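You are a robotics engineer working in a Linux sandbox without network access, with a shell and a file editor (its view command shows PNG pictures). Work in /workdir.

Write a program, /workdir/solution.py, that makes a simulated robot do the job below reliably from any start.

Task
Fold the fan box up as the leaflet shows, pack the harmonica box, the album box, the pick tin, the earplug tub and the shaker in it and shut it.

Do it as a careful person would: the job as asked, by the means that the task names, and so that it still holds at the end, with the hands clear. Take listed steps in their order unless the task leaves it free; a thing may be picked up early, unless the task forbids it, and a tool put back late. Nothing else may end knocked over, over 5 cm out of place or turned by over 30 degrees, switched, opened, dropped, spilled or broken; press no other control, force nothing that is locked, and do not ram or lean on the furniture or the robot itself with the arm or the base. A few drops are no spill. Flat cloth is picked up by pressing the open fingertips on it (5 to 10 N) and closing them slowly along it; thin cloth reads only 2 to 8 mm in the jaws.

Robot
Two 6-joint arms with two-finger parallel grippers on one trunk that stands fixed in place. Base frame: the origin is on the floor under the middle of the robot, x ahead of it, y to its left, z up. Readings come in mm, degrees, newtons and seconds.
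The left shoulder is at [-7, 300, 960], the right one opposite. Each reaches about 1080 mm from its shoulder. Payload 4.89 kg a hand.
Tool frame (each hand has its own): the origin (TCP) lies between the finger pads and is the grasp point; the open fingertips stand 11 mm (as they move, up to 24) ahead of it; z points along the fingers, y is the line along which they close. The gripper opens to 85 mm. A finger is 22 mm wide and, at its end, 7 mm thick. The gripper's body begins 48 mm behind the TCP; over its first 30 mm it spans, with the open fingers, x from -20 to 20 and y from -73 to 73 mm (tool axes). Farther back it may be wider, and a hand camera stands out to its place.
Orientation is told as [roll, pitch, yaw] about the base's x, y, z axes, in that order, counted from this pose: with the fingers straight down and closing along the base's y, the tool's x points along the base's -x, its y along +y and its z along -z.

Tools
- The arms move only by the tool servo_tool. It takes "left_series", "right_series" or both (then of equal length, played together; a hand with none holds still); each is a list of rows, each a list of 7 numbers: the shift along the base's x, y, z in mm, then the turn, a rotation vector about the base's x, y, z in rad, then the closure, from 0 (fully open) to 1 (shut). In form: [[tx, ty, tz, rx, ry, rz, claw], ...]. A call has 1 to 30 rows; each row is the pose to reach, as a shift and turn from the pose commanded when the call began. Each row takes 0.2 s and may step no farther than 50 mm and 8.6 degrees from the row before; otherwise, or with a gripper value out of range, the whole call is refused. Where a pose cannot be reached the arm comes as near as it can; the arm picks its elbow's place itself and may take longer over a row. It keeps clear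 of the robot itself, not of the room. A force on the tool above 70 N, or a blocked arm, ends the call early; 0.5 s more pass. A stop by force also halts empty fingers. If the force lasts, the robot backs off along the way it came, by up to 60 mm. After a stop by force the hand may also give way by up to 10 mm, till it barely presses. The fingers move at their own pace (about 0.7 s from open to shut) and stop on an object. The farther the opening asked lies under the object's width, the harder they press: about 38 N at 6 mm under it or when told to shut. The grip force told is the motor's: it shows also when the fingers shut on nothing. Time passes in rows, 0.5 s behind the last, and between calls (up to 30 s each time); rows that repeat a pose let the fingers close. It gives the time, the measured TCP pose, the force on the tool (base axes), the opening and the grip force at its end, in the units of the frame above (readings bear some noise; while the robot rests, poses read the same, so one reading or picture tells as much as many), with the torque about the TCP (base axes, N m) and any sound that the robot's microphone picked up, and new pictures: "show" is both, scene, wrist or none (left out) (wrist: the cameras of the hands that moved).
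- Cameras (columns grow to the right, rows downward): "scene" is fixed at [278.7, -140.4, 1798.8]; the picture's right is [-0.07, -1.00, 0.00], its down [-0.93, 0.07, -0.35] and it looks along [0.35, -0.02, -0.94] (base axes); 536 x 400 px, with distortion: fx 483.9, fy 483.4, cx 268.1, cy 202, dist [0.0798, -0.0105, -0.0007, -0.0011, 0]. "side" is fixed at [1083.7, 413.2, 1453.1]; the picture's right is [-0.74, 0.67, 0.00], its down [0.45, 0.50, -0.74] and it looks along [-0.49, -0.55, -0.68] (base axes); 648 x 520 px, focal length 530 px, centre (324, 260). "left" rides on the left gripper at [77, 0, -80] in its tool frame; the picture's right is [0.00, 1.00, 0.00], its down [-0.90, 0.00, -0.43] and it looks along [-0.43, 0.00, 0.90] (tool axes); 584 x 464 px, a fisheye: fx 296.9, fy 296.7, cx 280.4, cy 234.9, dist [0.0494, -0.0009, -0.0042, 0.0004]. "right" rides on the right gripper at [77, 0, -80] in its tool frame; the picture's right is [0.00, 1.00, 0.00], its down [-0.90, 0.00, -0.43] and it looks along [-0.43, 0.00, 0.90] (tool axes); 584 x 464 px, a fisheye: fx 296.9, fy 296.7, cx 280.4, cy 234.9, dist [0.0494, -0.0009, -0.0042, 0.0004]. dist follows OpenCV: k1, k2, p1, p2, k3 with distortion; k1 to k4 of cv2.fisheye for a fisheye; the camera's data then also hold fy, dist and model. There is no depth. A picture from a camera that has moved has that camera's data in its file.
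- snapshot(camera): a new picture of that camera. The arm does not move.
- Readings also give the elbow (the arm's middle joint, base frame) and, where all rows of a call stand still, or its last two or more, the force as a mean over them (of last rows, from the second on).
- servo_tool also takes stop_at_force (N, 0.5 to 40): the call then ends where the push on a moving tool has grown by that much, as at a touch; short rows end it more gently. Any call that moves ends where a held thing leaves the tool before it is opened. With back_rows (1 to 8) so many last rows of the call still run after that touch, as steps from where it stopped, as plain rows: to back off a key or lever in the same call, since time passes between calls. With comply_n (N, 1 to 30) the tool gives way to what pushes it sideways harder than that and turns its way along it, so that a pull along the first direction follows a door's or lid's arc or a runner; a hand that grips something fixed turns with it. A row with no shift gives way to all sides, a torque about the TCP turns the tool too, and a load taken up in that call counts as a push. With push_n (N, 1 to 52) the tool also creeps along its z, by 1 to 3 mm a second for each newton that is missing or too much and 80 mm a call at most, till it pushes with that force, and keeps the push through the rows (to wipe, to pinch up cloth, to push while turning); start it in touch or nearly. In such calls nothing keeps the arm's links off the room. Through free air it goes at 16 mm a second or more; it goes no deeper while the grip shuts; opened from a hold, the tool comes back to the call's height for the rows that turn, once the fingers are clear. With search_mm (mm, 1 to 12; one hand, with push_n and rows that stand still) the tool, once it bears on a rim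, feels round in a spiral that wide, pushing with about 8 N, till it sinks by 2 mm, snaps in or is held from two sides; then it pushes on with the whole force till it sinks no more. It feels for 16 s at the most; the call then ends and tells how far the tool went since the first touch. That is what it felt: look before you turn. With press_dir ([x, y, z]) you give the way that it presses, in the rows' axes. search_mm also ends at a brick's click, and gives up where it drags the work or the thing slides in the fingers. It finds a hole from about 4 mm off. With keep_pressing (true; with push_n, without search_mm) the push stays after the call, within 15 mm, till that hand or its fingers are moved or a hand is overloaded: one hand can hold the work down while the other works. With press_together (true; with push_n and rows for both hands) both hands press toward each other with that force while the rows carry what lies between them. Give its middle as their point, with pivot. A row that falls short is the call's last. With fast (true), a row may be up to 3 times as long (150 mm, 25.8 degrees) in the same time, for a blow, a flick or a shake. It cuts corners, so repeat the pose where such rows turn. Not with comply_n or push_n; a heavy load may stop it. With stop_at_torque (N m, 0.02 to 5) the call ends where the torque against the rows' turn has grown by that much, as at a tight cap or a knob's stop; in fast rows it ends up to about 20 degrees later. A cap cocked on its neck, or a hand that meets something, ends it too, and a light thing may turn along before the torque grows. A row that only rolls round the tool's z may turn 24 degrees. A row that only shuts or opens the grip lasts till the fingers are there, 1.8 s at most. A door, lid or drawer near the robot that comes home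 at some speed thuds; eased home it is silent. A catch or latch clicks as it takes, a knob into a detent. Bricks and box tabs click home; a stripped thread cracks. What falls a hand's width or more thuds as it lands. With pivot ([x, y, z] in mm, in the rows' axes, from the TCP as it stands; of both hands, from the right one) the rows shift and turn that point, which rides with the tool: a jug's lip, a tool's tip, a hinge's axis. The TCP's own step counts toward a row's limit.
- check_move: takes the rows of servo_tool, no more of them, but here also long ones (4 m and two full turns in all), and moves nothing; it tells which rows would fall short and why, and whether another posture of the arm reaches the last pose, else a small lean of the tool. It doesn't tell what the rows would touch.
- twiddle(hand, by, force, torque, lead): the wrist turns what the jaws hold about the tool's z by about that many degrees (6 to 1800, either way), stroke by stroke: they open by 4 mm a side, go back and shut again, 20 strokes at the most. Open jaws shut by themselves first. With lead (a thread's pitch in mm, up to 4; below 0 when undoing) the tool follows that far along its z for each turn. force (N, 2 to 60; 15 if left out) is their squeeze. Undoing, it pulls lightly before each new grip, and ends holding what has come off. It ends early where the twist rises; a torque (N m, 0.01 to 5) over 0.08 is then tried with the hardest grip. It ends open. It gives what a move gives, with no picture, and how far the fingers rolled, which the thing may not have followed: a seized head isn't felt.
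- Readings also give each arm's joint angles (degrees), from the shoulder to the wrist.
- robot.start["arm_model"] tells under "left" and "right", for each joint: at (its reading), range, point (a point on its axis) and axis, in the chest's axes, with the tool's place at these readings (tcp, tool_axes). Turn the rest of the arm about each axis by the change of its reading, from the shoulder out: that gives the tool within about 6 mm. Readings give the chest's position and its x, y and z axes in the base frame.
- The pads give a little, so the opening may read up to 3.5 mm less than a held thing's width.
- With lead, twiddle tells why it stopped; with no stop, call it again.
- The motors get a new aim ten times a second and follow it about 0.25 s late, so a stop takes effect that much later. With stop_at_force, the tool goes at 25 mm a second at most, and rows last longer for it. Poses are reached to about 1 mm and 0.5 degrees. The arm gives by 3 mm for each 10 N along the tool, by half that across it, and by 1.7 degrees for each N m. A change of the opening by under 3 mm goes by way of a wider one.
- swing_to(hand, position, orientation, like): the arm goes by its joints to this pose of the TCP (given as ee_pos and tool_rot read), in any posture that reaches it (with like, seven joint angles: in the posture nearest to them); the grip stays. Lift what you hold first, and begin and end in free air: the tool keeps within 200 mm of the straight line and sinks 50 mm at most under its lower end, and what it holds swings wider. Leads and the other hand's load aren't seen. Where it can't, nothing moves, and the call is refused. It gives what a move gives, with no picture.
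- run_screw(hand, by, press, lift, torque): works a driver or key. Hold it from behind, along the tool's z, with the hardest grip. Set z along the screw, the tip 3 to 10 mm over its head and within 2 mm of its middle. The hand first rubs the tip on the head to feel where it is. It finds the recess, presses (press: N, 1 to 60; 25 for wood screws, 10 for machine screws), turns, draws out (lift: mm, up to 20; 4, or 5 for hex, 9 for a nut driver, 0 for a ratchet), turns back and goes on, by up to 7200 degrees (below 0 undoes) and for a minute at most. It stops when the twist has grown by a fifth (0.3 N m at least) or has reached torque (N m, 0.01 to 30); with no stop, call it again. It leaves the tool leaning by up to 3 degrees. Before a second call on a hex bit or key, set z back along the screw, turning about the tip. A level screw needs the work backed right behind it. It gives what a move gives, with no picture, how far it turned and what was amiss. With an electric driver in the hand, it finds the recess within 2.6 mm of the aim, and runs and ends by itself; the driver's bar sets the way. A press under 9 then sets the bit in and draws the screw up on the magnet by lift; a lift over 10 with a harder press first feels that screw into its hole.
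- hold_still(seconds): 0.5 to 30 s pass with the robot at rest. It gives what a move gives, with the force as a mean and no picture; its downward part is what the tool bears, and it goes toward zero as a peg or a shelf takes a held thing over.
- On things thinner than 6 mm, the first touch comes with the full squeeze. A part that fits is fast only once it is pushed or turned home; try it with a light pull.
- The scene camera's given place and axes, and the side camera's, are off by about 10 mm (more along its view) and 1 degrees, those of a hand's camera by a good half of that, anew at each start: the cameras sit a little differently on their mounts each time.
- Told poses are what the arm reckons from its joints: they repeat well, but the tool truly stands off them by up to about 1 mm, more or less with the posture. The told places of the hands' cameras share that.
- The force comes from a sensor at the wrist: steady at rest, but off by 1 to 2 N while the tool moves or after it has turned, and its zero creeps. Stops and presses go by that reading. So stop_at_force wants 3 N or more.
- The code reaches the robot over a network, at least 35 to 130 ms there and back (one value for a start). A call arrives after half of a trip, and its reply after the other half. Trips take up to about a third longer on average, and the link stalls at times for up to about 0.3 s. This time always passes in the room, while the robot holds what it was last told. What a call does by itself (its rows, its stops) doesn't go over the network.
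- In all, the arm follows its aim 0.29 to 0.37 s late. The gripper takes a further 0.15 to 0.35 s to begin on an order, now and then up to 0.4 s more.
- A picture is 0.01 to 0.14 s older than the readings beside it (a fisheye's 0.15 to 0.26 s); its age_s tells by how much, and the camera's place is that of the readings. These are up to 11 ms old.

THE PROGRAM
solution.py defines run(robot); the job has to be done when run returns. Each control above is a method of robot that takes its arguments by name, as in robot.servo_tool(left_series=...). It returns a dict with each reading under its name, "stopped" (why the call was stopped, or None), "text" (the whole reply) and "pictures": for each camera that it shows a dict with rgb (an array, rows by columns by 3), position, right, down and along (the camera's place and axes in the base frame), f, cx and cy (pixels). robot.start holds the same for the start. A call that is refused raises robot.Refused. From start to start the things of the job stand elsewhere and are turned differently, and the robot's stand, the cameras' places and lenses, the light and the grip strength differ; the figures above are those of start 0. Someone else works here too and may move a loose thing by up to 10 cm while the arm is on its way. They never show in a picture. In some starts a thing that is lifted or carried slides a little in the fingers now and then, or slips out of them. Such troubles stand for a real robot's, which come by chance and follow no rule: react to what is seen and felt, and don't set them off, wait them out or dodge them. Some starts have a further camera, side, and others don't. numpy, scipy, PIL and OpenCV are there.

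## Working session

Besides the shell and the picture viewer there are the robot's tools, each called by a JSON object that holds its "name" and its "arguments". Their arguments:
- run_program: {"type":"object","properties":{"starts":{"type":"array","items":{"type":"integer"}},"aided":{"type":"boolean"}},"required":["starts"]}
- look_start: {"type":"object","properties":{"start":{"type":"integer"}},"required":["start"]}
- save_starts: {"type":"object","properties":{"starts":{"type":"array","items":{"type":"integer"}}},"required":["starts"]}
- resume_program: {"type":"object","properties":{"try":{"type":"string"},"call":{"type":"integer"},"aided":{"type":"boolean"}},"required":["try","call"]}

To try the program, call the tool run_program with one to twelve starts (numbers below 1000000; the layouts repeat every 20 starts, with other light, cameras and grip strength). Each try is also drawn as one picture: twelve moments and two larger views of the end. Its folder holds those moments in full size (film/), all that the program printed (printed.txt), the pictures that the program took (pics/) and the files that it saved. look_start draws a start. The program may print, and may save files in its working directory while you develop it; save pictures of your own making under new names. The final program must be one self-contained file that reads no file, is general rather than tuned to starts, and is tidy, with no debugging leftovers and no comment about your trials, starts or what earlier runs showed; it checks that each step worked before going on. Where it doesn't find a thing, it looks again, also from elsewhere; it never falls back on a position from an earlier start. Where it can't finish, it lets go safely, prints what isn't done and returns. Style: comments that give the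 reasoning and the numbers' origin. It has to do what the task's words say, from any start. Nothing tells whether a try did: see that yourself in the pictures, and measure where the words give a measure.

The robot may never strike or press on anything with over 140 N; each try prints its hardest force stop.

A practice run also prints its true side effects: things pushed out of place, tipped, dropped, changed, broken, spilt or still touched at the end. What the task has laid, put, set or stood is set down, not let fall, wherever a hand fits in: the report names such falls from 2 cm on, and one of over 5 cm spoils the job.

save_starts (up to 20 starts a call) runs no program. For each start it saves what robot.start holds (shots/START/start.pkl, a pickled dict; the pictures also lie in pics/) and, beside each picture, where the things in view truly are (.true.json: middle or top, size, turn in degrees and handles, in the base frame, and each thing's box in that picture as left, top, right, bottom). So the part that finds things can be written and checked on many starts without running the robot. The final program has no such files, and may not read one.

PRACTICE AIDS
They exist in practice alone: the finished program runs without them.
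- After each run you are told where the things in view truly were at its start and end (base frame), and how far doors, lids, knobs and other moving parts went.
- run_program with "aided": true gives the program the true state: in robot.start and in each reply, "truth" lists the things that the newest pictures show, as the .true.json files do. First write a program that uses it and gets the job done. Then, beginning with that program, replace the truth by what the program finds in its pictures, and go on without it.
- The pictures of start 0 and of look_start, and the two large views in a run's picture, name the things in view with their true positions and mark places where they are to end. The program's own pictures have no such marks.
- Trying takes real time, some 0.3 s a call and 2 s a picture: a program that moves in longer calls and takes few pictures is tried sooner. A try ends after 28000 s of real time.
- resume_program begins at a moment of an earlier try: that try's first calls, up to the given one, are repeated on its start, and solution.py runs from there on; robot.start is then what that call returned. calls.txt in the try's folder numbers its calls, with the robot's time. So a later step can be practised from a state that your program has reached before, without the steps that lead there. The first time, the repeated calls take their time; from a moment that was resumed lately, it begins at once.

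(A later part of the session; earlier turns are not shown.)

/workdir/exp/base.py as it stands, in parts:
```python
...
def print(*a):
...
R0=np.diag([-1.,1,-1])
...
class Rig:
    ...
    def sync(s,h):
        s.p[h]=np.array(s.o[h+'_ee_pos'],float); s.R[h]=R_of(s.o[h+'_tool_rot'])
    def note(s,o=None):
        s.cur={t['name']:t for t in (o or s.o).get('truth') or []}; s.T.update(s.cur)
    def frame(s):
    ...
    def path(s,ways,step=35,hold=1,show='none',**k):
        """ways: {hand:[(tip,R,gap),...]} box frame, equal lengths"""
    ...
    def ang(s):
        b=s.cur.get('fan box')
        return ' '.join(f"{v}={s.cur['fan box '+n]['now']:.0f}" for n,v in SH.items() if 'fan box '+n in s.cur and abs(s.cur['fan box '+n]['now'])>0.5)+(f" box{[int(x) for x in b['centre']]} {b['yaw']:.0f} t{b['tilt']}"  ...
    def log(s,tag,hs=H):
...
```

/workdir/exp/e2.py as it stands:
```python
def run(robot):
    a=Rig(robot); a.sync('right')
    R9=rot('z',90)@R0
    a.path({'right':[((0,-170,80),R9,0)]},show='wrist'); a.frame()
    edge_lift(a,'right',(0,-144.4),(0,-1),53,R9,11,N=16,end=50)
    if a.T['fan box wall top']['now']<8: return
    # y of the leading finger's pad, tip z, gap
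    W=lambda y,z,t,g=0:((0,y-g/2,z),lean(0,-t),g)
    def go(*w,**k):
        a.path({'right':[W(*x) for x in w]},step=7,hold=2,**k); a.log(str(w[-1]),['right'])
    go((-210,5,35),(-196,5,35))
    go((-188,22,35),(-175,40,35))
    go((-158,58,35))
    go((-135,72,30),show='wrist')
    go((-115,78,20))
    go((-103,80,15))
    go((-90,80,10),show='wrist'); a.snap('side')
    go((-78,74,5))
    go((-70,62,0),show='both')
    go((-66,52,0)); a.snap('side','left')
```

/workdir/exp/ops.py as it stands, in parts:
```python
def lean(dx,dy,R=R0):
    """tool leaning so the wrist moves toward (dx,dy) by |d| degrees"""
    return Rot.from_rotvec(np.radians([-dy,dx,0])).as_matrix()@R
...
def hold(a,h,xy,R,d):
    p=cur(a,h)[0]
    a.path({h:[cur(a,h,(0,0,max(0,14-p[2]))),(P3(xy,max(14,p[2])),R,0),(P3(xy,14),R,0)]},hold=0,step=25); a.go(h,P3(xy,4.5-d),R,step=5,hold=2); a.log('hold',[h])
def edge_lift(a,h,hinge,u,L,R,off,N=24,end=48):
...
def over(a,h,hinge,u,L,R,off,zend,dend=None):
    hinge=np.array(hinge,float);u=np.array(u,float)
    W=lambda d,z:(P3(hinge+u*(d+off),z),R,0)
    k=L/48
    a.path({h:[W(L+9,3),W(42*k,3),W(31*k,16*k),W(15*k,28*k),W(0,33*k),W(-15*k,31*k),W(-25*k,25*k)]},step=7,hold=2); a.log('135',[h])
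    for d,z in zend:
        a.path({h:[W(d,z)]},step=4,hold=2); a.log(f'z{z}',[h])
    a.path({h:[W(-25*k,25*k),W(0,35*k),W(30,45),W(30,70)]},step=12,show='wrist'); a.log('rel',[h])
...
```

{"name": "resume_program", "arguments": {"try": "009_start3", "call": 52, "aided": true}}

```text
start 3: the program ran to its end; ended at 168 s after 7 calls; force stops 0; side effects: fan box is still touched; picture: runs/014_start3/film.png
truly, at the start (base frame, mm): fan box middle [577.0, 20.0, 741.0], turned 1.0 degrees; harmonica box middle [567.0, -400.0, 751.0], turned 107.0 degrees; fan box inside top [577.0, 21.0, 743.0], turned 1.0 degrees; album box middle [662.0, -233.0, 749.0], turned 90.0 degrees; pick tin middle [511.0, -273.0, 749.0], turned -18.0 degrees; earplug tub middle [584.0, -268.0, 750.0], turned -86.0 degrees; shaker middle [647.0, -404.0, 751.0], turned -58.0 degrees; fan box left side middle [461.0, 17.0, 741.0], turned to 0.0 degrees (shut 90.0, open 0.0); fan box back wall middle [574.0, 140.0, 741.0], turned to -0.0 degrees (shut 90.0, open 0.0); fan box right side middle [692.0, 22.0, 741.0], turned to 0.0 degrees (shut 90.0, open 0.0); fan box left back ear middle [459.0, 137.0, 741.0], turned to 0.0 degrees (shut 90.0, open 0.0); fan box front wall middle [579.0, -101.0, 741.0], turned to -0.0 degrees (shut 90.0, open 0.0); fan box right back ear middle [689.0, 142.0, 741.0], turned to 0.0 degrees (shut 90.0, open 0.0); fan box wall top middle [580.0, -128.0, 741.0], turned to -0.0 degrees (shut 90.0, open 0.0); fan box left front ear middle [464.0, -105.0, 741.0], turned to -0.0 degrees (shut 90.0, open 0.0); fan box right front ear middle [695.0, -100.0, 741.0], turned to -0.0 degrees (shut 90.0, open 0.0)
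truly, at the end (base frame, mm): fan box middle [553.0, 78.0, 741.0], turned 0.0 degrees; harmonica box middle [567.0, -400.0, 751.0], turned 107.0 degrees; fan box inside top [553.0, 80.0, 743.0], turned 0.0 degrees; album box middle [662.0, -233.0, 749.0], turned 90.0 degrees; pick tin middle [511.0, -273.0, 749.0], turned -18.0 degrees; earplug tub middle [584.0, -268.0, 750.0], turned -86.0 degrees; shaker middle [647.0, -404.0, 751.0], turned -58.0 degrees; fan box inner wall middle [553.0, -96.0, 749.0], turned to 15.6 degrees (shut 90.0, open 0.0); fan box back wall middle [553.0, 199.0, 741.0], turned to 0.2 degrees (shut 90.0, open 0.0); fan box wall top middle [553.0, -70.0, 742.0], turned to -0.7 degrees (shut 90.0, open 0.0); fan box left back ear middle [481.0, 168.0, 772.0], turned to 97.4 degrees (shut 90.0, open 0.0); fan box right back ear middle [629.0, 170.0, 774.0], turned to 92.5 degrees (shut 90.0, open 0.0); fan box front wall middle [553.0, -42.0, 742.0], turned to 0.8 degrees (shut 90.0, open 0.0); fan box left side middle [455.0, 78.0, 765.0], turned to 73.4 degrees (shut 90.0, open 0.0); fan box right side middle [654.0, 78.0, 764.0], turned to 68.4 degrees (shut 90.0, open 0.0); fan box left front ear middle [483.0, -14.0, 773.0], turned to 91.9 degrees (shut 90.0, open 0.0)
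truly, parts that move: fan box left side turns from 90 (shut) to 0 (open) degrees: 0 at the start, 0 to 73.4 on the way, 73.4 at the end; fan box back wall turns from 90 (shut) to 0 (open) degrees: -0 at the start, -0 to 0.2 on the way, 0.2 at the end; fan box right side turns from 90 (shut) to 0 (open) degrees: 0 at the start, 0 to 68.4 on the way, 68.4 at the end; fan box left back ear turns from 90 (shut) to 0 (open) degrees: 0 at the start, 0 to 97.5 on the way, 97.4 at the end; fan box front wall turns from 90 (shut) to 0 (open) degrees: -0 at the start, -0.1 to 0.8 on the way, 0.8 at the end; fan box right back ear turns from 90 (shut) to 0 (open) degrees: 0 at the start, 0 to 92.5 on the way, 92.5 at the end; fan box wall top turns from 90 (shut) to 0 (open) degrees: -0 at the start, -0.7 to 13.4 on the way, -0.7 at the end; fan box left front ear turns from 90 (shut) to 0 (open) degrees: -0 at the start, -0 to 91.9 on the way, 91.9 at the end
```

```bash
/workdir/lg; cd /workdir; ./vw - side left right
```

```text
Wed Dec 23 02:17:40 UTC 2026
runs/014_start3
frame [552.8  77.8 740. ] 0.0
touch t=157.0 R[   0.1 -138.9    2.5] F[-1.7  1.   2.6] LS=73 LFE=92 RFE=93 LBE=98 RBE=92 box[553, 78, 741] 0 t0
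low t=159.8 R[   0.1 -214.4    0.3] F[-0.8  1.5 -1.6] LS=73 RS=68 LFE=92 LBE=97 RBE=92 box[553, 78, 741] 0 t0
press t=161.5 L[ 0.7 45.   3.6] F[-6.2  6.5 27.2] R[   0.5 -207.9    0.7] F[ -3.1 -14.1   1.2] LS=73 RS=68 LFE=92 LBE=97 RBE=92 box[553, 78, 741] 0 t0
lift t=165.5 L[ 0.9 45.5  3.6] F[-5.4  7.3 27.2] R[   0.5 -188.5   39.2] F[-1.2 -7.9  5.2] LS=73 RS=68 LFE=92 LBE=97 RBE=92 WT=13 IW=41 box[553, 78, 741] 0 t0
rel t=168.0 R[   0.2 -217.4    2.9] F[-0.9  1.1 -1.8] LS=73 RS=68 LFE=92 LBE=97 RBE=92 FW=1 WT=-1 IW=16 box[553, 78, 741] 0 t0
```

```bash
cd /workdir && python3 - <<'E'
s=open('exp/e2.py').read()
s=s[:s.index("; a.sync('right')")]+'\n'+s[s.index("    # y of"):]
open('exp/e3.py','w').write(s)
E
./mk exp/ops.py exp/e3.py; ./res 014 168
```

```text
/workdir/runs/014_start3 168.0 ['59', '168.0', 's', 'servo_tool']
```

{"name": "resume_program", "arguments": {"try": "014_start3", "call": 59, "aided": true}}

```text
start 3: the program ran to its end; ended at 190 s after 13 calls; force stops 0; side effects: fan box is still touched; fan box inner is still touched; picture: runs/015_start3/film.png
truly, at the start (base frame, mm): fan box middle [577.0, 20.0, 741.0], turned 1.0 degrees; harmonica box middle [567.0, -400.0, 751.0], turned 107.0 degrees; fan box inside top [577.0, 21.0, 743.0], turned 1.0 degrees; album box middle [662.0, -233.0, 749.0], turned 90.0 degrees; pick tin middle [511.0, -273.0, 749.0], turned -18.0 degrees; earplug tub middle [584.0, -268.0, 750.0], turned -86.0 degrees; shaker middle [647.0, -404.0, 751.0], turned -58.0 degrees; fan box left side middle [461.0, 17.0, 741.0], turned to 0.0 degrees (shut 90.0, open 0.0); fan box back wall middle [574.0, 140.0, 741.0], turned to -0.0 degrees (shut 90.0, open 0.0); fan box right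 side middle [692.0, 22.0, 741.0], turned to 0.0 degrees (shut 90.0, open 0.0); fan box left back ear middle [459.0, 137.0, 741.0], turned to 0.0 degrees (shut 90.0, open 0.0); fan box front wall middle [579.0, -101.0, 741.0], turned to -0.0 degrees (shut 90.0, open 0.0); fan box right back ear middle [689.0, 142.0, 741.0], turned to 0.0 degrees (shut 90.0, open 0.0); fan box wall top middle [580.0, -128.0, 741.0], turned to -0.0 degrees (shut 90.0, open 0.0); fan box left front ear middle [464.0, -105.0, 741.0], turned to -0.0 degrees (shut 90.0, open 0.0); fan box right front ear middle [695.0, -100.0, 741.0], turned to -0.0 degrees (shut 90.0, open 0.0)
truly, at the end (base frame, mm): fan box middle [553.0, 78.0, 741.0], turned 0.0 degrees; harmonica box middle [567.0, -400.0, 751.0], turned 107.0 degrees; fan box inside top [553.0, 80.0, 743.0], turned 0.0 degrees; album box middle [662.0, -233.0, 749.0], turned 90.0 degrees; pick tin middle [511.0, -273.0, 749.0], turned -18.0 degrees; earplug tub middle [584.0, -268.0, 750.0], turned -86.0 degrees; shaker middle [647.0, -404.0, 751.0], turned -58.0 degrees; fan box inner wall middle [553.0, 7.0, 799.0], turned to 70.9 degrees (shut 90.0, open 0.0); fan box wall top middle [553.0, -17.0, 793.0], turned to 10.7 degrees (shut 90.0, open 0.0); fan box back wall middle [554.0, 199.0, 741.0], turned to 0.2 degrees (shut 90.0, open 0.0); fan box front wall middle [553.0, -18.0, 766.0], turned to 90.8 degrees (shut 90.0, open 0.0); fan box left back ear middle [482.0, 168.0, 771.0], turned to 97.4 degrees (shut 90.0, open 0.0); fan box right back ear middle [627.0, 170.0, 772.0], turned to 92.5 degrees (shut 90.0, open 0.0); fan box left front ear middle [483.0, -8.0, 772.0], turned to 103.2 degrees (shut 90.0, open 0.0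); fan box right front ear middle [626.0, -4.0, 773.0], turned to 111.9 degrees (shut 90.0, open 0.0); fan box left side middle [456.0, 78.0, 765.0], turned to 75.3 degrees (shut 90.0, open 0.0)
truly, parts that move: fan box left side turns from 90 (shut) to 0 (open) degrees: 0 at the start, 0 to 75.3 on the way, 75.3 at the end; fan box back wall turns from 90 (shut) to 0 (open) degrees: -0 at the start, -0 to 0.2 on the way, 0.2 at the end; fan box right side turns from 90 (shut) to 0 (open) degrees: 0 at the start, 0 to 68.4 on the way, 68.4 at the end; fan box left back ear turns from 90 (shut) to 0 (open) degrees: 0 at the start, 0 to 97.5 on the way, 97.4 at the end; fan box front wall turns from 90 (shut) to 0 (open) degrees: -0 at the start, -0.1 to 90.8 on the way, 90.8 at the end; fan box right back ear turns from 90 (shut) to 0 (open) degrees: 0 at the start, 0 to 92.5 on the way, 92.5 at the end; fan box wall top turns from 90 (shut) to 0 (open) degrees: -0 at the start, -0.7 to 14 on the way, 10.7 at the end; fan box left front ear turns from 90 (shut) to 0 (open) degrees: -0 at the start, -0 to 103.2 on the way, 103.2 at the end
```

```bash
/workdir/lg; cd /workdir; ./vw - side left right
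```

```text
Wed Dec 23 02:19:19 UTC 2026
runs/015_start3
(-196, 5, 35) t=172.3 R[   0.3 -197.7    5.6] F[-0.6 -7.5  2.2] LS=73 RS=68 LFE=92 LBE=97 RBE=92 IW=16 box[553, 78, 741] 0 t0
(-175, 40, 35) t=174.9 R[   0.5 -175.9   40.5] F[-0.5 -6.   2.3] LS=73 RS=68 LFE=92 LBE=97 RBE=92 FW=7 WT=12 IW=40 box[553, 78, 741] 0 t0
(-158, 58, 35) t=176.8 R[   0.4 -158.1   58.2] F[-0.3 -4.6  1.6] LS=73 RS=68 LFE=92 LBE=97 RBE=92 FW=21 WT=14 IW=46 box[553, 78, 741] 0 t0
(-135, 72, 30) t=178.9 R[   0.5 -135.    72.5] F[-0.8 -3.3  1.4] LS=73 LFE=92 RFE=93 LBE=97 RBE=92 FW=38 WT=13 IW=51 box[553, 78, 741] 0 t0
(-115, 78, 20) t=180.9 R[   0.5 -114.9   78.8] F[-0.1 -3.2  2.1] LS=73 LFE=92 RFE=93 LBE=97 RBE=92 FW=52 WT=13 IW=53 box[553, 78, 741] 0 t0
(-103, 80, 15) t=182.7 R[   0.3 -102.9   80.3] F[ 0.6 -1.7  2.3] LS=73 LFE=92 RFE=93 LBE=97 RBE=92 FW=61 WT=12 IW=54 box[553, 78, 741] 0 t0
(-90, 80, 10) t=184.4 R[  0.4 -89.3  80.1] F[ 0.  -1.2  2.6] LS=73 LFE=92 RFE=93 LBE=97 RBE=92 FW=71 WT=12 IW=53 box[553, 78, 741] 0 t0
(-78, 74, 5) t=186.3 R[  0.5 -77.7  75. ] F[ 0.3 -0.1  3.3] LS=73 LFE=92 RFE=93 LBE=97 RBE=92 FW=78 WT=12 IW=60 box[553, 78, 741] 0 t0
(-70, 62, 0) t=188.0 R[  0.5 -67.7  67. ] F[-0.5  1.9 11. ] LS=74 LFE=93 RFE=101 LBE=97 RBE=92 FW=84 WT=12 IW=68 box[553, 78, 741] 0 t0
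(-66, 52, 0) t=189.6 R[  0.9 -61.6  61.5] F[-1.4  7.4 20.9] LS=75 LFE=103 RFE=112 LBE=97 RBE=92 FW=91 WT=11 IW=70 box[553, 78, 741] 0 t0
```

```bash
cd /workdir
cat > exp/e1.py <<'E'
def run(robot):
    a=Rig(robot); a.frame()
    RR=lean(0,-35)
    a.path({'left':[((-80,30,100),R0,0)],'right':[((0,-100,100),RR,0)]})
    hold(a,'right',(10,-10),RR,17)
    edge_lift(a,'left',(-91.5,0),(-1,0),48,R0,11)
    over(a,'left',(-91.5,30),(-1,0),48,R0,11,[])
    W=lambda d,z:((-91.5-11-d,30,z),R0,0)
    for d,z,t in ((-25,25,0),(-25,25,0),(-25,25,10),(-25,25,30),(-34,14,0),(-36,10,0),(-38,6,0),(-38,6,10),(-38,0,0)):
        a.path({'left':[W(30,35),W(0,33),W(-15,31),W(-25,25),W(d,z)]},step=12,hold=2)
        if t: a.o=robot.hold_still(seconds=t); a.note()
        a.log(f'{d} {z} {t}',['left'])
        a.path({'left':[W(-15,31),W(0,35),W(30,40)]},step=15); print('     ',a.ang())
    a.o=robot.hold_still(seconds=30); a.note(); print(a.ang())
E
./mk exp/ops.py exp/e1.py
```

```text
(no output)
```

{"name": "run_program", "arguments": {"starts": [3], "aided": true}}

```text
start 3: the program ran to its end; ended at 160 s after 33 calls; force stops 0; side effects: fan box is still touched; picture: runs/016_start3/film.png
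truly, at the start (base frame, mm): fan box middle [577.0, 20.0, 741.0], turned 1.0 degrees; harmonica box middle [567.0, -400.0, 751.0], turned 107.0 degrees; fan box inside top [577.0, 21.0, 743.0], turned 1.0 degrees; album box middle [662.0, -233.0, 749.0], turned 90.0 degrees; pick tin middle [511.0, -273.0, 749.0], turned -18.0 degrees; earplug tub middle [584.0, -268.0, 750.0], turned -86.0 degrees; shaker middle [647.0, -404.0, 751.0], turned -58.0 degrees; fan box left side middle [461.0, 17.0, 741.0], turned to 0.0 degrees (shut 90.0, open 0.0); fan box back wall middle [574.0, 140.0, 741.0], turned to -0.0 degrees (shut 90.0, open 0.0); fan box right side middle [692.0, 22.0, 741.0], turned to 0.0 degrees (shut 90.0, open 0.0); fan box left back ear middle [459.0, 137.0, 741.0], turned to 0.0 degrees (shut 90.0, open 0.0); fan box front wall middle [579.0, -101.0, 741.0], turned to -0.0 degrees (shut 90.0, open 0.0); fan box right back ear middle [689.0, 142.0, 741.0], turned to 0.0 degrees (shut 90.0, open 0.0); fan box wall top middle [580.0, -128.0, 741.0], turned to -0.0 degrees (shut 90.0, open 0.0); fan box left front ear middle [464.0, -105.0, 741.0], turned to -0.0 degrees (shut 90.0, open 0.0); fan box right front ear middle [695.0, -100.0, 741.0], turned to -0.0 degrees (shut 90.0, open 0.0)
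truly, at the end (base frame, mm): fan box middle [581.0, 20.0, 741.0], turned 1.0 degrees; harmonica box middle [567.0, -400.0, 751.0], turned 107.0 degrees; fan box inside top [581.0, 21.0, 743.0], turned 1.0 degrees; album box middle [662.0, -233.0, 749.0], turned 90.0 degrees; pick tin middle [511.0, -273.0, 749.0], turned -18.0 degrees; earplug tub middle [584.0, -268.0, 750.0], turned -86.0 degrees; shaker middle [647.0, -404.0, 751.0], turned -58.0 degrees; fan box left side middle [492.0, 19.0, 765.0], turned to 96.3 degrees (shut 90.0, open 0.0); fan box left back ear middle [472.0, 131.0, 767.0], turned to -44.8 degrees (shut 90.0, open 0.0); fan box front wall middle [583.0, -101.0, 742.0], turned to 0.0 degrees (shut 90.0, open 0.0); fan box right side middle [697.0, 21.0, 742.0], turned to 0.1 degrees (shut 90.0, open 0.0); fan box wall top middle [583.0, -128.0, 742.0], turned to -0.0 degrees (shut 90.0, open 0.0); fan box right front ear middle [698.0, -102.0, 742.0], turned to 0.0 degrees (shut 90.0, open 0.0); fan box back wall middle [580.0, 140.0, 742.0], turned to 0.2 degrees (shut 90.0, open 0.0); fan box left front ear middle [473.0, -95.0, 768.0], turned to -44.7 degrees (shut 90.0, open 0.0); fan box inner wall middle [583.0, -155.0, 742.0], turned to -0.0 degrees (shut 90.0, open 0.0)
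truly, parts that move: fan box left side turns from 90 (shut) to 0 (open) degrees: 0 at the start, 0 to 161.5 on the way, 96.3 at the end; fan box back wall turns from 90 (shut) to 0 (open) degrees: -0 at the start, -0 to 0.2 on the way, 0.2 at the end; fan box right side turns from 90 (shut) to 0 (open) degrees: 0 at the start, 0 to 0.1 on the way, 0.1 at the end; fan box left back ear turns from 90 (shut) to 0 (open) degrees: 0 at the start, -78.9 to 0.1 on the way, -44.8 at the end; fan box front wall turns from 90 (shut) to 0 (open) degrees: -0 at the start, -0 to -0 on the way, 0 at the end; fan box right back ear turns from 90 (shut) to 0 (open) degrees: 0 at the start, 0 to 0 on the way, 0 at the end; fan box wall top turns from 90 (shut) to 0 (open) degrees: -0 at the start, -0 to -0 on the way, -0 at the end; fan box left front ear turns from 90 (shut) to 0 (open) degrees: -0 at the start, -78.9 to -0 on the way, -44.7 at the end
```

```bash
/workdir/lg
```

```text
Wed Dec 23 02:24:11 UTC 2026
runs/016_start3
frame [576.8  19.8 740. ] 1.22
hold t=8.0 R[10.2 -9.9  3.8] F[-9.1 -1.5 39.5]  box[577, 20, 741] 1 t0
touch t=11.5 L[-87.3   0.    2.3] F[-1.   0.4  3.5]  box[577, 20, 741] 1 t0
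low t=15.0 L[-157.    -0.3    0.5] F[-0.2 -0.   1.3]  box[577, 20, 741] 1 t0
press t=16.9 L[-148.8   -0.1    0.5] F[-19.8   1.4   3.3] R[11.7 -9.9  3.8] F[ 3.  -0.8 35.7]  box[578, 20, 741] 1 t0
lift t=19.4 L[-135.1    0.2   32. ] F[-22.3   4.   13.1] R[ 13.2 -10.1   3.9] F[ 7.8 -0.3 33.7] LS=41 box[580, 20, 741] 1 t0
rel t=22.0 L[-159.2   -0.5    3.4] F[0.4 0.2 0.3] LS=16 box[580, 20, 741] 1 t0
135 t=27.5 L[-78.7  29.1  26. ] F[-4.7 -0.9  3.4] LS=130 box[580, 20, 741] 1 t0
rel t=30.5 L[-133.1   29.5   70.1] F[-0.6 -0.2  0.1] LS=68 box[580, 20, 741] 1 t0
-25 25 0 t=33.7 L[-78.3  29.5  25.2] F[-4.9 -0.1  2.8] LS=132 box[580, 20, 741] 1 t0
      LS=72 box[580, 20, 741] 1 t0
-25 25 0 t=38.5 L[-78.5  29.4  25.2] F[-4.8 -1.1  2.7] LS=131 box[580, 20, 741] 1 t0
      LS=74 box[580, 20, 741] 1 t0
-25 25 10 t=54.0 L[-78.3  29.6  24.9] F[-4.8  0.7  2.8] LS=132 box[580, 20, 741] 1 t0
      LS=78 box[580, 20, 741] 1 t0
-25 25 30 t=89.6 L[-78.3  29.8  25.1] F[-4.1 -1.2  3. ] LS=132 box[581, 20, 741] 1 t0
      LS=78 box[581, 20, 741] 1 t0
-34 14 0 t=94.7 L[-72.5  29.4  19.1] F[-18.    1.6  16.5] LS=146 LFE=-25 LBE=-25 box[581, 20, 741] 1 t0
      LS=82 LFE=-10 LBE=-10 box[581, 20, 741] 1 t0
-36 10 0 t=99.9 L[-70.5  29.4  16.2] F[-19.9   1.8  22.1] LS=152 LFE=-46 LBE=-46 box[581, 20, 741] 1 t0
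      LS=85 LFE=-26 LBE=-26 box[581, 20, 741] 1 t0
-38 6 0 t=105.2 L[-68.5  29.3  12.1] F[-17.9   1.3  20.5] LS=161 LFE=-77 LBE=-77 box[581, 20, 741] 1 t0
      LS=89 LFE=-37 LBE=-37 box[581, 20, 741] 1 t0
-38 6 10 t=121.4 L[-68.   29.6  12.2] F[-16.1   1.6  17.9] LS=161 LFE=-78 LBE=-78 box[581, 20, 741] 1 t0
      LS=96 LFE=-44 LBE=-44 box[581, 20, 741] 1 t0
-38 0 0 t=127.1 L[-68.6  29.5  11.1] F[-19.2   2.6  29.5] LS=162 LFE=-79 LBE=-79 box[581, 20, 741] 1 t0
      LS=96 LFE=-45 LBE=-45 box[581, 20, 741] 1 t0
LS=96 LFE=-45 LBE=-45 box[581, 20, 741] 1 t0
```

```bash
cd /workdir && ls && cat exp/base.py && cat exp/ops.py && cat mk lg res vw
```

```text
__pycache__
cam.py
exp
lg
lib0.py
mk
pics
res
runs
shots
solution.py
start0
tr.py
view
vw
import numpy as np, cv2, pickle
from scipy.spatial.transform import Rotation as Rot
np.set_printoptions(precision=1,suppress=True,linewidth=200)
_L=open('log.txt','w')
def print(*a):
    _L.write(' '.join(map(str,a))+'\n'); _L.flush()
R0=np.diag([-1.,1,-1])
H=('left','right')
def R_of(rpy): return Rot.from_euler('xyz',rpy,degrees=True).as_matrix()@R0
def rot(ax,deg): return Rot.from_euler(ax,deg,degrees=True).as_matrix()
def tiplen(gap): return 11+np.sqrt(57.5**2-(gap/2-5.7)**2)-44
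SH={'left side':'LS','right side':'RS','left front ear':'LFE','right front ear':'RFE','left back ear':'LBE','right back ear':'RBE','front wall':'FW','wall top':'WT','inner wall':'IW','back wall':'BW','lid':'LID','left lid wing':'LW','right lid wing':'RW','lid flap':'FL'}
STATE=None
class Rig:
    def __init__(s,robot):
        s.r=robot; s.o=robot.start; s.p={}; s.R={}; s.g={}; s.T={}
        for h in H:
            s.sync(h); s.g[h]=float(np.clip(s.o[h+'_finger_gap'],0,85))
            if s.g[h]<2: s.g[h]=0
        s.note(); s.hist={}
        if STATE:
            s.p,s.R,s.g,s.O,s.B,s.T=pickle.loads(STATE)
    def save(s):
        s.hist[s.o['time_s']]=pickle.dumps((s.p,s.R,s.g,s.O,s.B,s.T)); pickle.dump(s.hist,open('hist.pkl','wb'))
    def sync(s,h):
        s.p[h]=np.array(s.o[h+'_ee_pos'],float); s.R[h]=R_of(s.o[h+'_tool_rot'])
    def note(s,o=None):
        s.cur={t['name']:t for t in (o or s.o).get('truth') or []}; s.T.update(s.cur)
    def frame(s):
        T=s.T; c=np.array(T['fan box']['centre'],float)
        M={'left side':(-91.5,0),'right side':(91.5,0),'front wall':(0,-96.6),'back wall':(0,96.6)}
        if abs(T.get('fan box back wall',{'now':9})['now'])<1:
            M['lid']=(0,144.6)
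            if abs(T.get('fan box lid',{'now':9})['now'])<1: M.update({'lid flap':(0,327.6),'left lid wing':(-86.7,236.2),'right lid wing':(86.7,236.2)})
        A=[(0,0)];B=[c[:2]]
        for n,m in M.items():
            if 'fan box '+n in s.cur: A.append(m);B.append(T['fan box '+n]['pivot'][:2])
        A=np.array(A)@[1,1j];B=np.array(B)@[1,1j]
        a=np.angle(np.sum((B-B.mean())*np.conj(A-A.mean()))); o=B.mean()-A.mean()*np.exp(1j*a)
        s.O=np.array([o.real,o.imag,740.]); s.B=rot('z',np.degrees(a)); print('frame',s.O,round(np.degrees(a),2))
    def tcp(s,tip,R,g):
        Rw=s.B@R; return s.O+s.B@np.array(tip,float)-Rw[:,2]*tiplen(g),Rw,g
    def tip(s,h):
        R=R_of(s.o[h+'_tool_rot']); return s.B.T@(np.array(s.o[h+'_ee_pos'])+R[:,2]*tiplen(s.o[h+'_finger_gap'])-s.O)
    def F(s,h): return s.B.T@np.array(s.o.get(h+'_mean force',s.o[h+'_contact_force']))
    def path(s,ways,step=35,hold=1,show='none',**k):
        """ways: {hand:[(tip,R,gap),...]} box frame, equal lengths"""
        W={h:[(s.p[h],s.R[h],s.g[h])]+[s.tcp(*w) for w in v] for h,v in ways.items()}
        P={h:[] for h in W}
        for i in range(len(next(iter(W.values())))-1):
            D={h:(w[i+1][0]-w[i][0],Rot.from_matrix(w[i+1][1]@w[i][1].T).as_rotvec()) for h,w in W.items()}
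            n=max(int(max(np.linalg.norm(dp)/step,np.degrees(np.linalg.norm(dr))/7.5))+1 for dp,dr in D.values())
            for h,w in W.items():
                for j in range(1,n+1):
                    P[h].append((w[i][0]+D[h][0]*j/n,Rot.from_rotvec(D[h][1]*j/n).as_matrix()@w[i][1],w[i][2]+(w[i+1][2]-w[i][2])*j/n))
        for h in P: P[h]+=[P[h][-1]]*hold
        N=len(P[h])
        a=0
        while a<N:
            rows={h+'_series':[[*map(float,p-s.p[h]),*map(float,Rot.from_matrix(R@s.R[h].T).as_rotvec()),float(np.clip(1-g/85,0,1))] for p,R,g in v[a:a+30]] for h,v in P.items()}
            s.o=s.r.servo_tool(**rows,show=show if a+30>=N else 'none',**k); s.note()
            for h,v in P.items(): s.p[h],s.R[h],s.g[h]=v[a:a+30][-1]
            ex=[l for l in s.o['text'].split('\n') if not l.startswith(('time_s','left_','right_','chest','left joints','right joints'))]
            if ex: print('   !',ex,repr(s.o['stopped']))
            if s.o['stopped']:
                want={h:(s.p[h],s.R[h],s.g[h]) for h in H}
                for h in H: s.sync(h)
                if 'left the tool' not in s.o['text']: break
                for h in H:
                    if h not in P: P[h]=[want[h]]*N
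                import re
                a=min(a+int(re.search(r'in row (\d+)',s.o['text']).group(1)),N-1)
            else: a+=30
        s.save()
        return s.o
    def go(s,h,tip,R,g=0,**k): return s.path({h:[(tip,R,g)]},**k)
    def snap(s,*cams):
        for c in cams:
            o=s.r.snapshot(camera=c); s.note(o)
    def ang(s):
        b=s.cur.get('fan box')
        return ' '.join(f"{v}={s.cur['fan box '+n]['now']:.0f}" for n,v in SH.items() if 'fan box '+n in s.cur and abs(s.cur['fan box '+n]['now'])>0.5)+(f" box{[int(x) for x in b['centre']]} {b['yaw']:.0f} t{b['tilt']}" if b else '')
    def log(s,tag,hs=H):
        print(f"{tag} t={s.o['time_s']:.1f}",*[f"{h[0].upper()}{s.tip(h)} F{s.F(h)}" for h in hs],s.ang())
def lean(dx,dy,R=R0):
    """tool leaning so the wrist moves toward (dx,dy) by |d| degrees"""
    return Rot.from_rotvec(np.radians([-dy,dx,0])).as_matrix()@R
def P3(xy,z): return (xy[0],xy[1],z)
OTH={'left':'right','right':'left'}
def cur(a,h,d=(0,0,0)):
    return (a.B.T@(a.p[h]+a.R[h][:,2]*tiplen(a.g[h])-a.O)+d,a.B.T@a.R[h],a.g[h])
def drag(a,x,y):
    RR=lean(0,-35); RL=R0
    a.path({'left':[((0,230,100),RL,0),((0,230,10),RL,0)],'right':[((0,-60,100),RR,0),((0,0,14),RR,0)]})
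    a.path({'left':[((0,230,-4),RL,0)],'right':[((0,0,-3),RR,0)]},step=4,hold=2); a.log('press')
    a.O=np.array([x,y,740.]); a.B=np.eye(3)
    a.path({'left':[((0,230,-4),RL,0)],'right':[((0,0,-3),RR,0)]},step=8,hold=2); a.log('dragged')
    a.path({'left':[((0,230,15),RL,0),((-50,330,150),RL,0)],'right':[((0,0,20),RR,0),((0,-50,80),RR,0)]},step=30,show='both'); a.log('up'); a.frame()
def hold(a,h,xy,R,d):
    p=cur(a,h)[0]
    a.path({h:[cur(a,h,(0,0,max(0,14-p[2]))),(P3(xy,max(14,p[2])),R,0),(P3(xy,14),R,0)]},hold=0,step=25); a.go(h,P3(xy,4.5-d),R,step=5,hold=2); a.log('hold',[h])
def edge_lift(a,h,hinge,u,L,R,off,N=24,end=48):
    hinge=np.array(hinge,float);u=np.array(u,float);o=OTH[h]
    t=hinge+u*(-5 if L<60 else L-30)
    a.path({h:[(P3(t,60),R,0),(P3(t,9),R,0)]},hold=0)
    a.go(h,P3(t,0.5),R,step=4,hold=2); a.log('touch',[h]); z0=a.tip(h)[2]-2.6
    s=hinge+u*(L+off+6)
    a.path({h:[(P3(t,12),R,0),(P3(s,12),R,0),(P3(s,z0+0.7),R,0)]},step=15,hold=2); a.log('low',[h]); f0=a.F(h)
    r=L-N/2.8; back=cur(a,o)
    a.path({h:[(P3(hinge+u*(off+r),z0+0.7),R,0)],o:[cur(a,o,P3(u*N/8,0))]},step=4,hold=2); a.log('press')
    r-=np.clip((N-(a.F(h)-f0)[:2]@u)/2.8,-3,4)
    a.path({h:[(P3(hinge+u*(off+r*np.cos(q)),z0+0.9+r*np.sin(q)),R,0) for q in np.radians(np.linspace(0,end,8))]},step=5); a.log('lift')
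    z=z0+0.9+r*np.sin(np.radians(end))
    a.path({h:[(P3(hinge+u*(off+L*0.9),z+6),R,0),(P3(s+u*3,z+6),R,0),(P3(s+u*3,3),R,0)],o:[back]*3},step=10,show='wrist'); a.log('rel',[h])
    return z0
def over(a,h,hinge,u,L,R,off,zend,dend=None):
    hinge=np.array(hinge,float);u=np.array(u,float)
    W=lambda d,z:(P3(hinge+u*(d+off),z),R,0)
    k=L/48
    a.path({h:[W(L+9,3),W(42*k,3),W(31*k,16*k),W(15*k,28*k),W(0,33*k),W(-15*k,31*k),W(-25*k,25*k)]},step=7,hold=2); a.log('135',[h])
    for d,z in zend:
        a.path({h:[W(d,z)]},step=4,hold=2); a.log(f'z{z}',[h])
    a.path({h:[W(-25*k,25*k),W(0,35*k),W(30,45),W(30,70)]},step=12,show='wrist'); a.log('rel',[h])
def ear(a,h,sx,sy,yaw,gend=12):
    """sx: side (-1 near), sy: -1 front"""
    R=rot('z',yaw)@R0
    # d: inward distance of the sweeping pad's face from the wall plane, e: outward distance of the finger's middle from the ear hinge
    W=lambda d,e,z,g:((sx*(94.5-d+g/2),sy*(93.2+e),z),R,g)
    a.path({h:[W(-30,42,75,0),W(-30,42,24,0)]},step=25,show='wrist'); a.log('ear0',[h])
    a.path({h:[W(0,42,24,0),W(20,30,24,0)]},step=8); a.log('ear1',[h])
    a.path({h:[W(20,45,24,0),W(20,45,24,70),W(20,45,24,70),W(20,45,24,70),W(22,25,24,70),W(25,5,24,70),W(22,-15,24,70),W(18,-28,24,70)]},step=8,show='wrist'); a.log('ear2',[h])
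    a.path({h:[W(16,-32,24,50),W(14,-32,24,35),W(12,-32,24,22),W(gend-2,-32,24,gend)]},step=5,hold=4,show='wrist'); a.log('ear3',[h]); print(a.o[h+'_finger_gap'],a.o[h+'_gripper_force'])
    a.path({h:[W(20,-30,24,50),W(30,-10,26,70),W(30,10,30,70),W(30,10,75,70)]},step=12,show='wrist'); a.log('ear4',[h])
#!/bin/bash
cd /workdir; cat exp/base.py "$@" > solution.py; python3 -m py_compile solution.py
#!/bin/bash
cd /workdir; date; d=$(ls -d runs/* | tail -${1:-1}); for x in $d; do echo $x; cat $x/log.txt; done
#!/usr/bin/env python3
import sys,pickle,glob
d=glob.glob(f'/workdir/runs/{sys.argv[1]}*')[0]; t=float(sys.argv[2])
h=pickle.load(open(d+'/hist.pkl','rb')); k=min(h,key=lambda x:abs(x-t))
open('/workdir/solution.py','a').write(f'\nSTATE={h[k]!r}\n')
L=[l.split() for l in open(d+'/calls.txt') if l[0].isdigit()]
print(d,k,min(L,key=lambda l:abs(float(l[1])-k)))
#!/usr/bin/env python3
# vw [run] cams... : montage of a run's pictures, cropped round the box for fixed cameras
import sys,glob,pickle; sys.path.insert(0,'/workdir')
from cam import *
d=sorted(glob.glob(f'/workdir/runs/{sys.argv[1] if sys.argv[1]!="-" else ""}*'))[-1]
O=None
try:
    h=pickle.load(open(d+'/hist.pkl','rb')); O=pickle.loads(h[max(h)])[3]
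except Exception: pass
fs=[f for f in sorted(glob.glob(d+'/pics/*.png')) if any(k in f.split('/')[-1] for k in sys.argv[2:]) and '/000_' not in f][-12:]
ims=[]
for f in fs:
    c=load(f); im=c['rgb'][:,:,::-1]
    if O is not None and ('side' in f or 'scene' in f):
        u,v=project(c,O+[0,20,40]).astype(int); w=int(230*c['f']/np.linalg.norm(O-c['position'])); hh=int(w*.8)
        im=np.pad(im,((300,300),(300,300),(0,0)))[v+300-hh:v+300+hh,u+300-w:u+300+w]
    im=cv2.resize(im,(500,400),interpolation=cv2.INTER_CUBIC); cv2.putText(im,f.split('/')[-1][:-4],(5,18),0,.6,(0,255,255),2); ims.append(im)
n=min(len(ims),3 if len(ims)<10 else 4)
while len(ims)%n: ims.append(ims[0]*0)
cv2.imwrite('/workdir/view/a.png',np.vstack([np.hstack(ims[i:i+n]) for i in range(0,len(ims),n)]))
```

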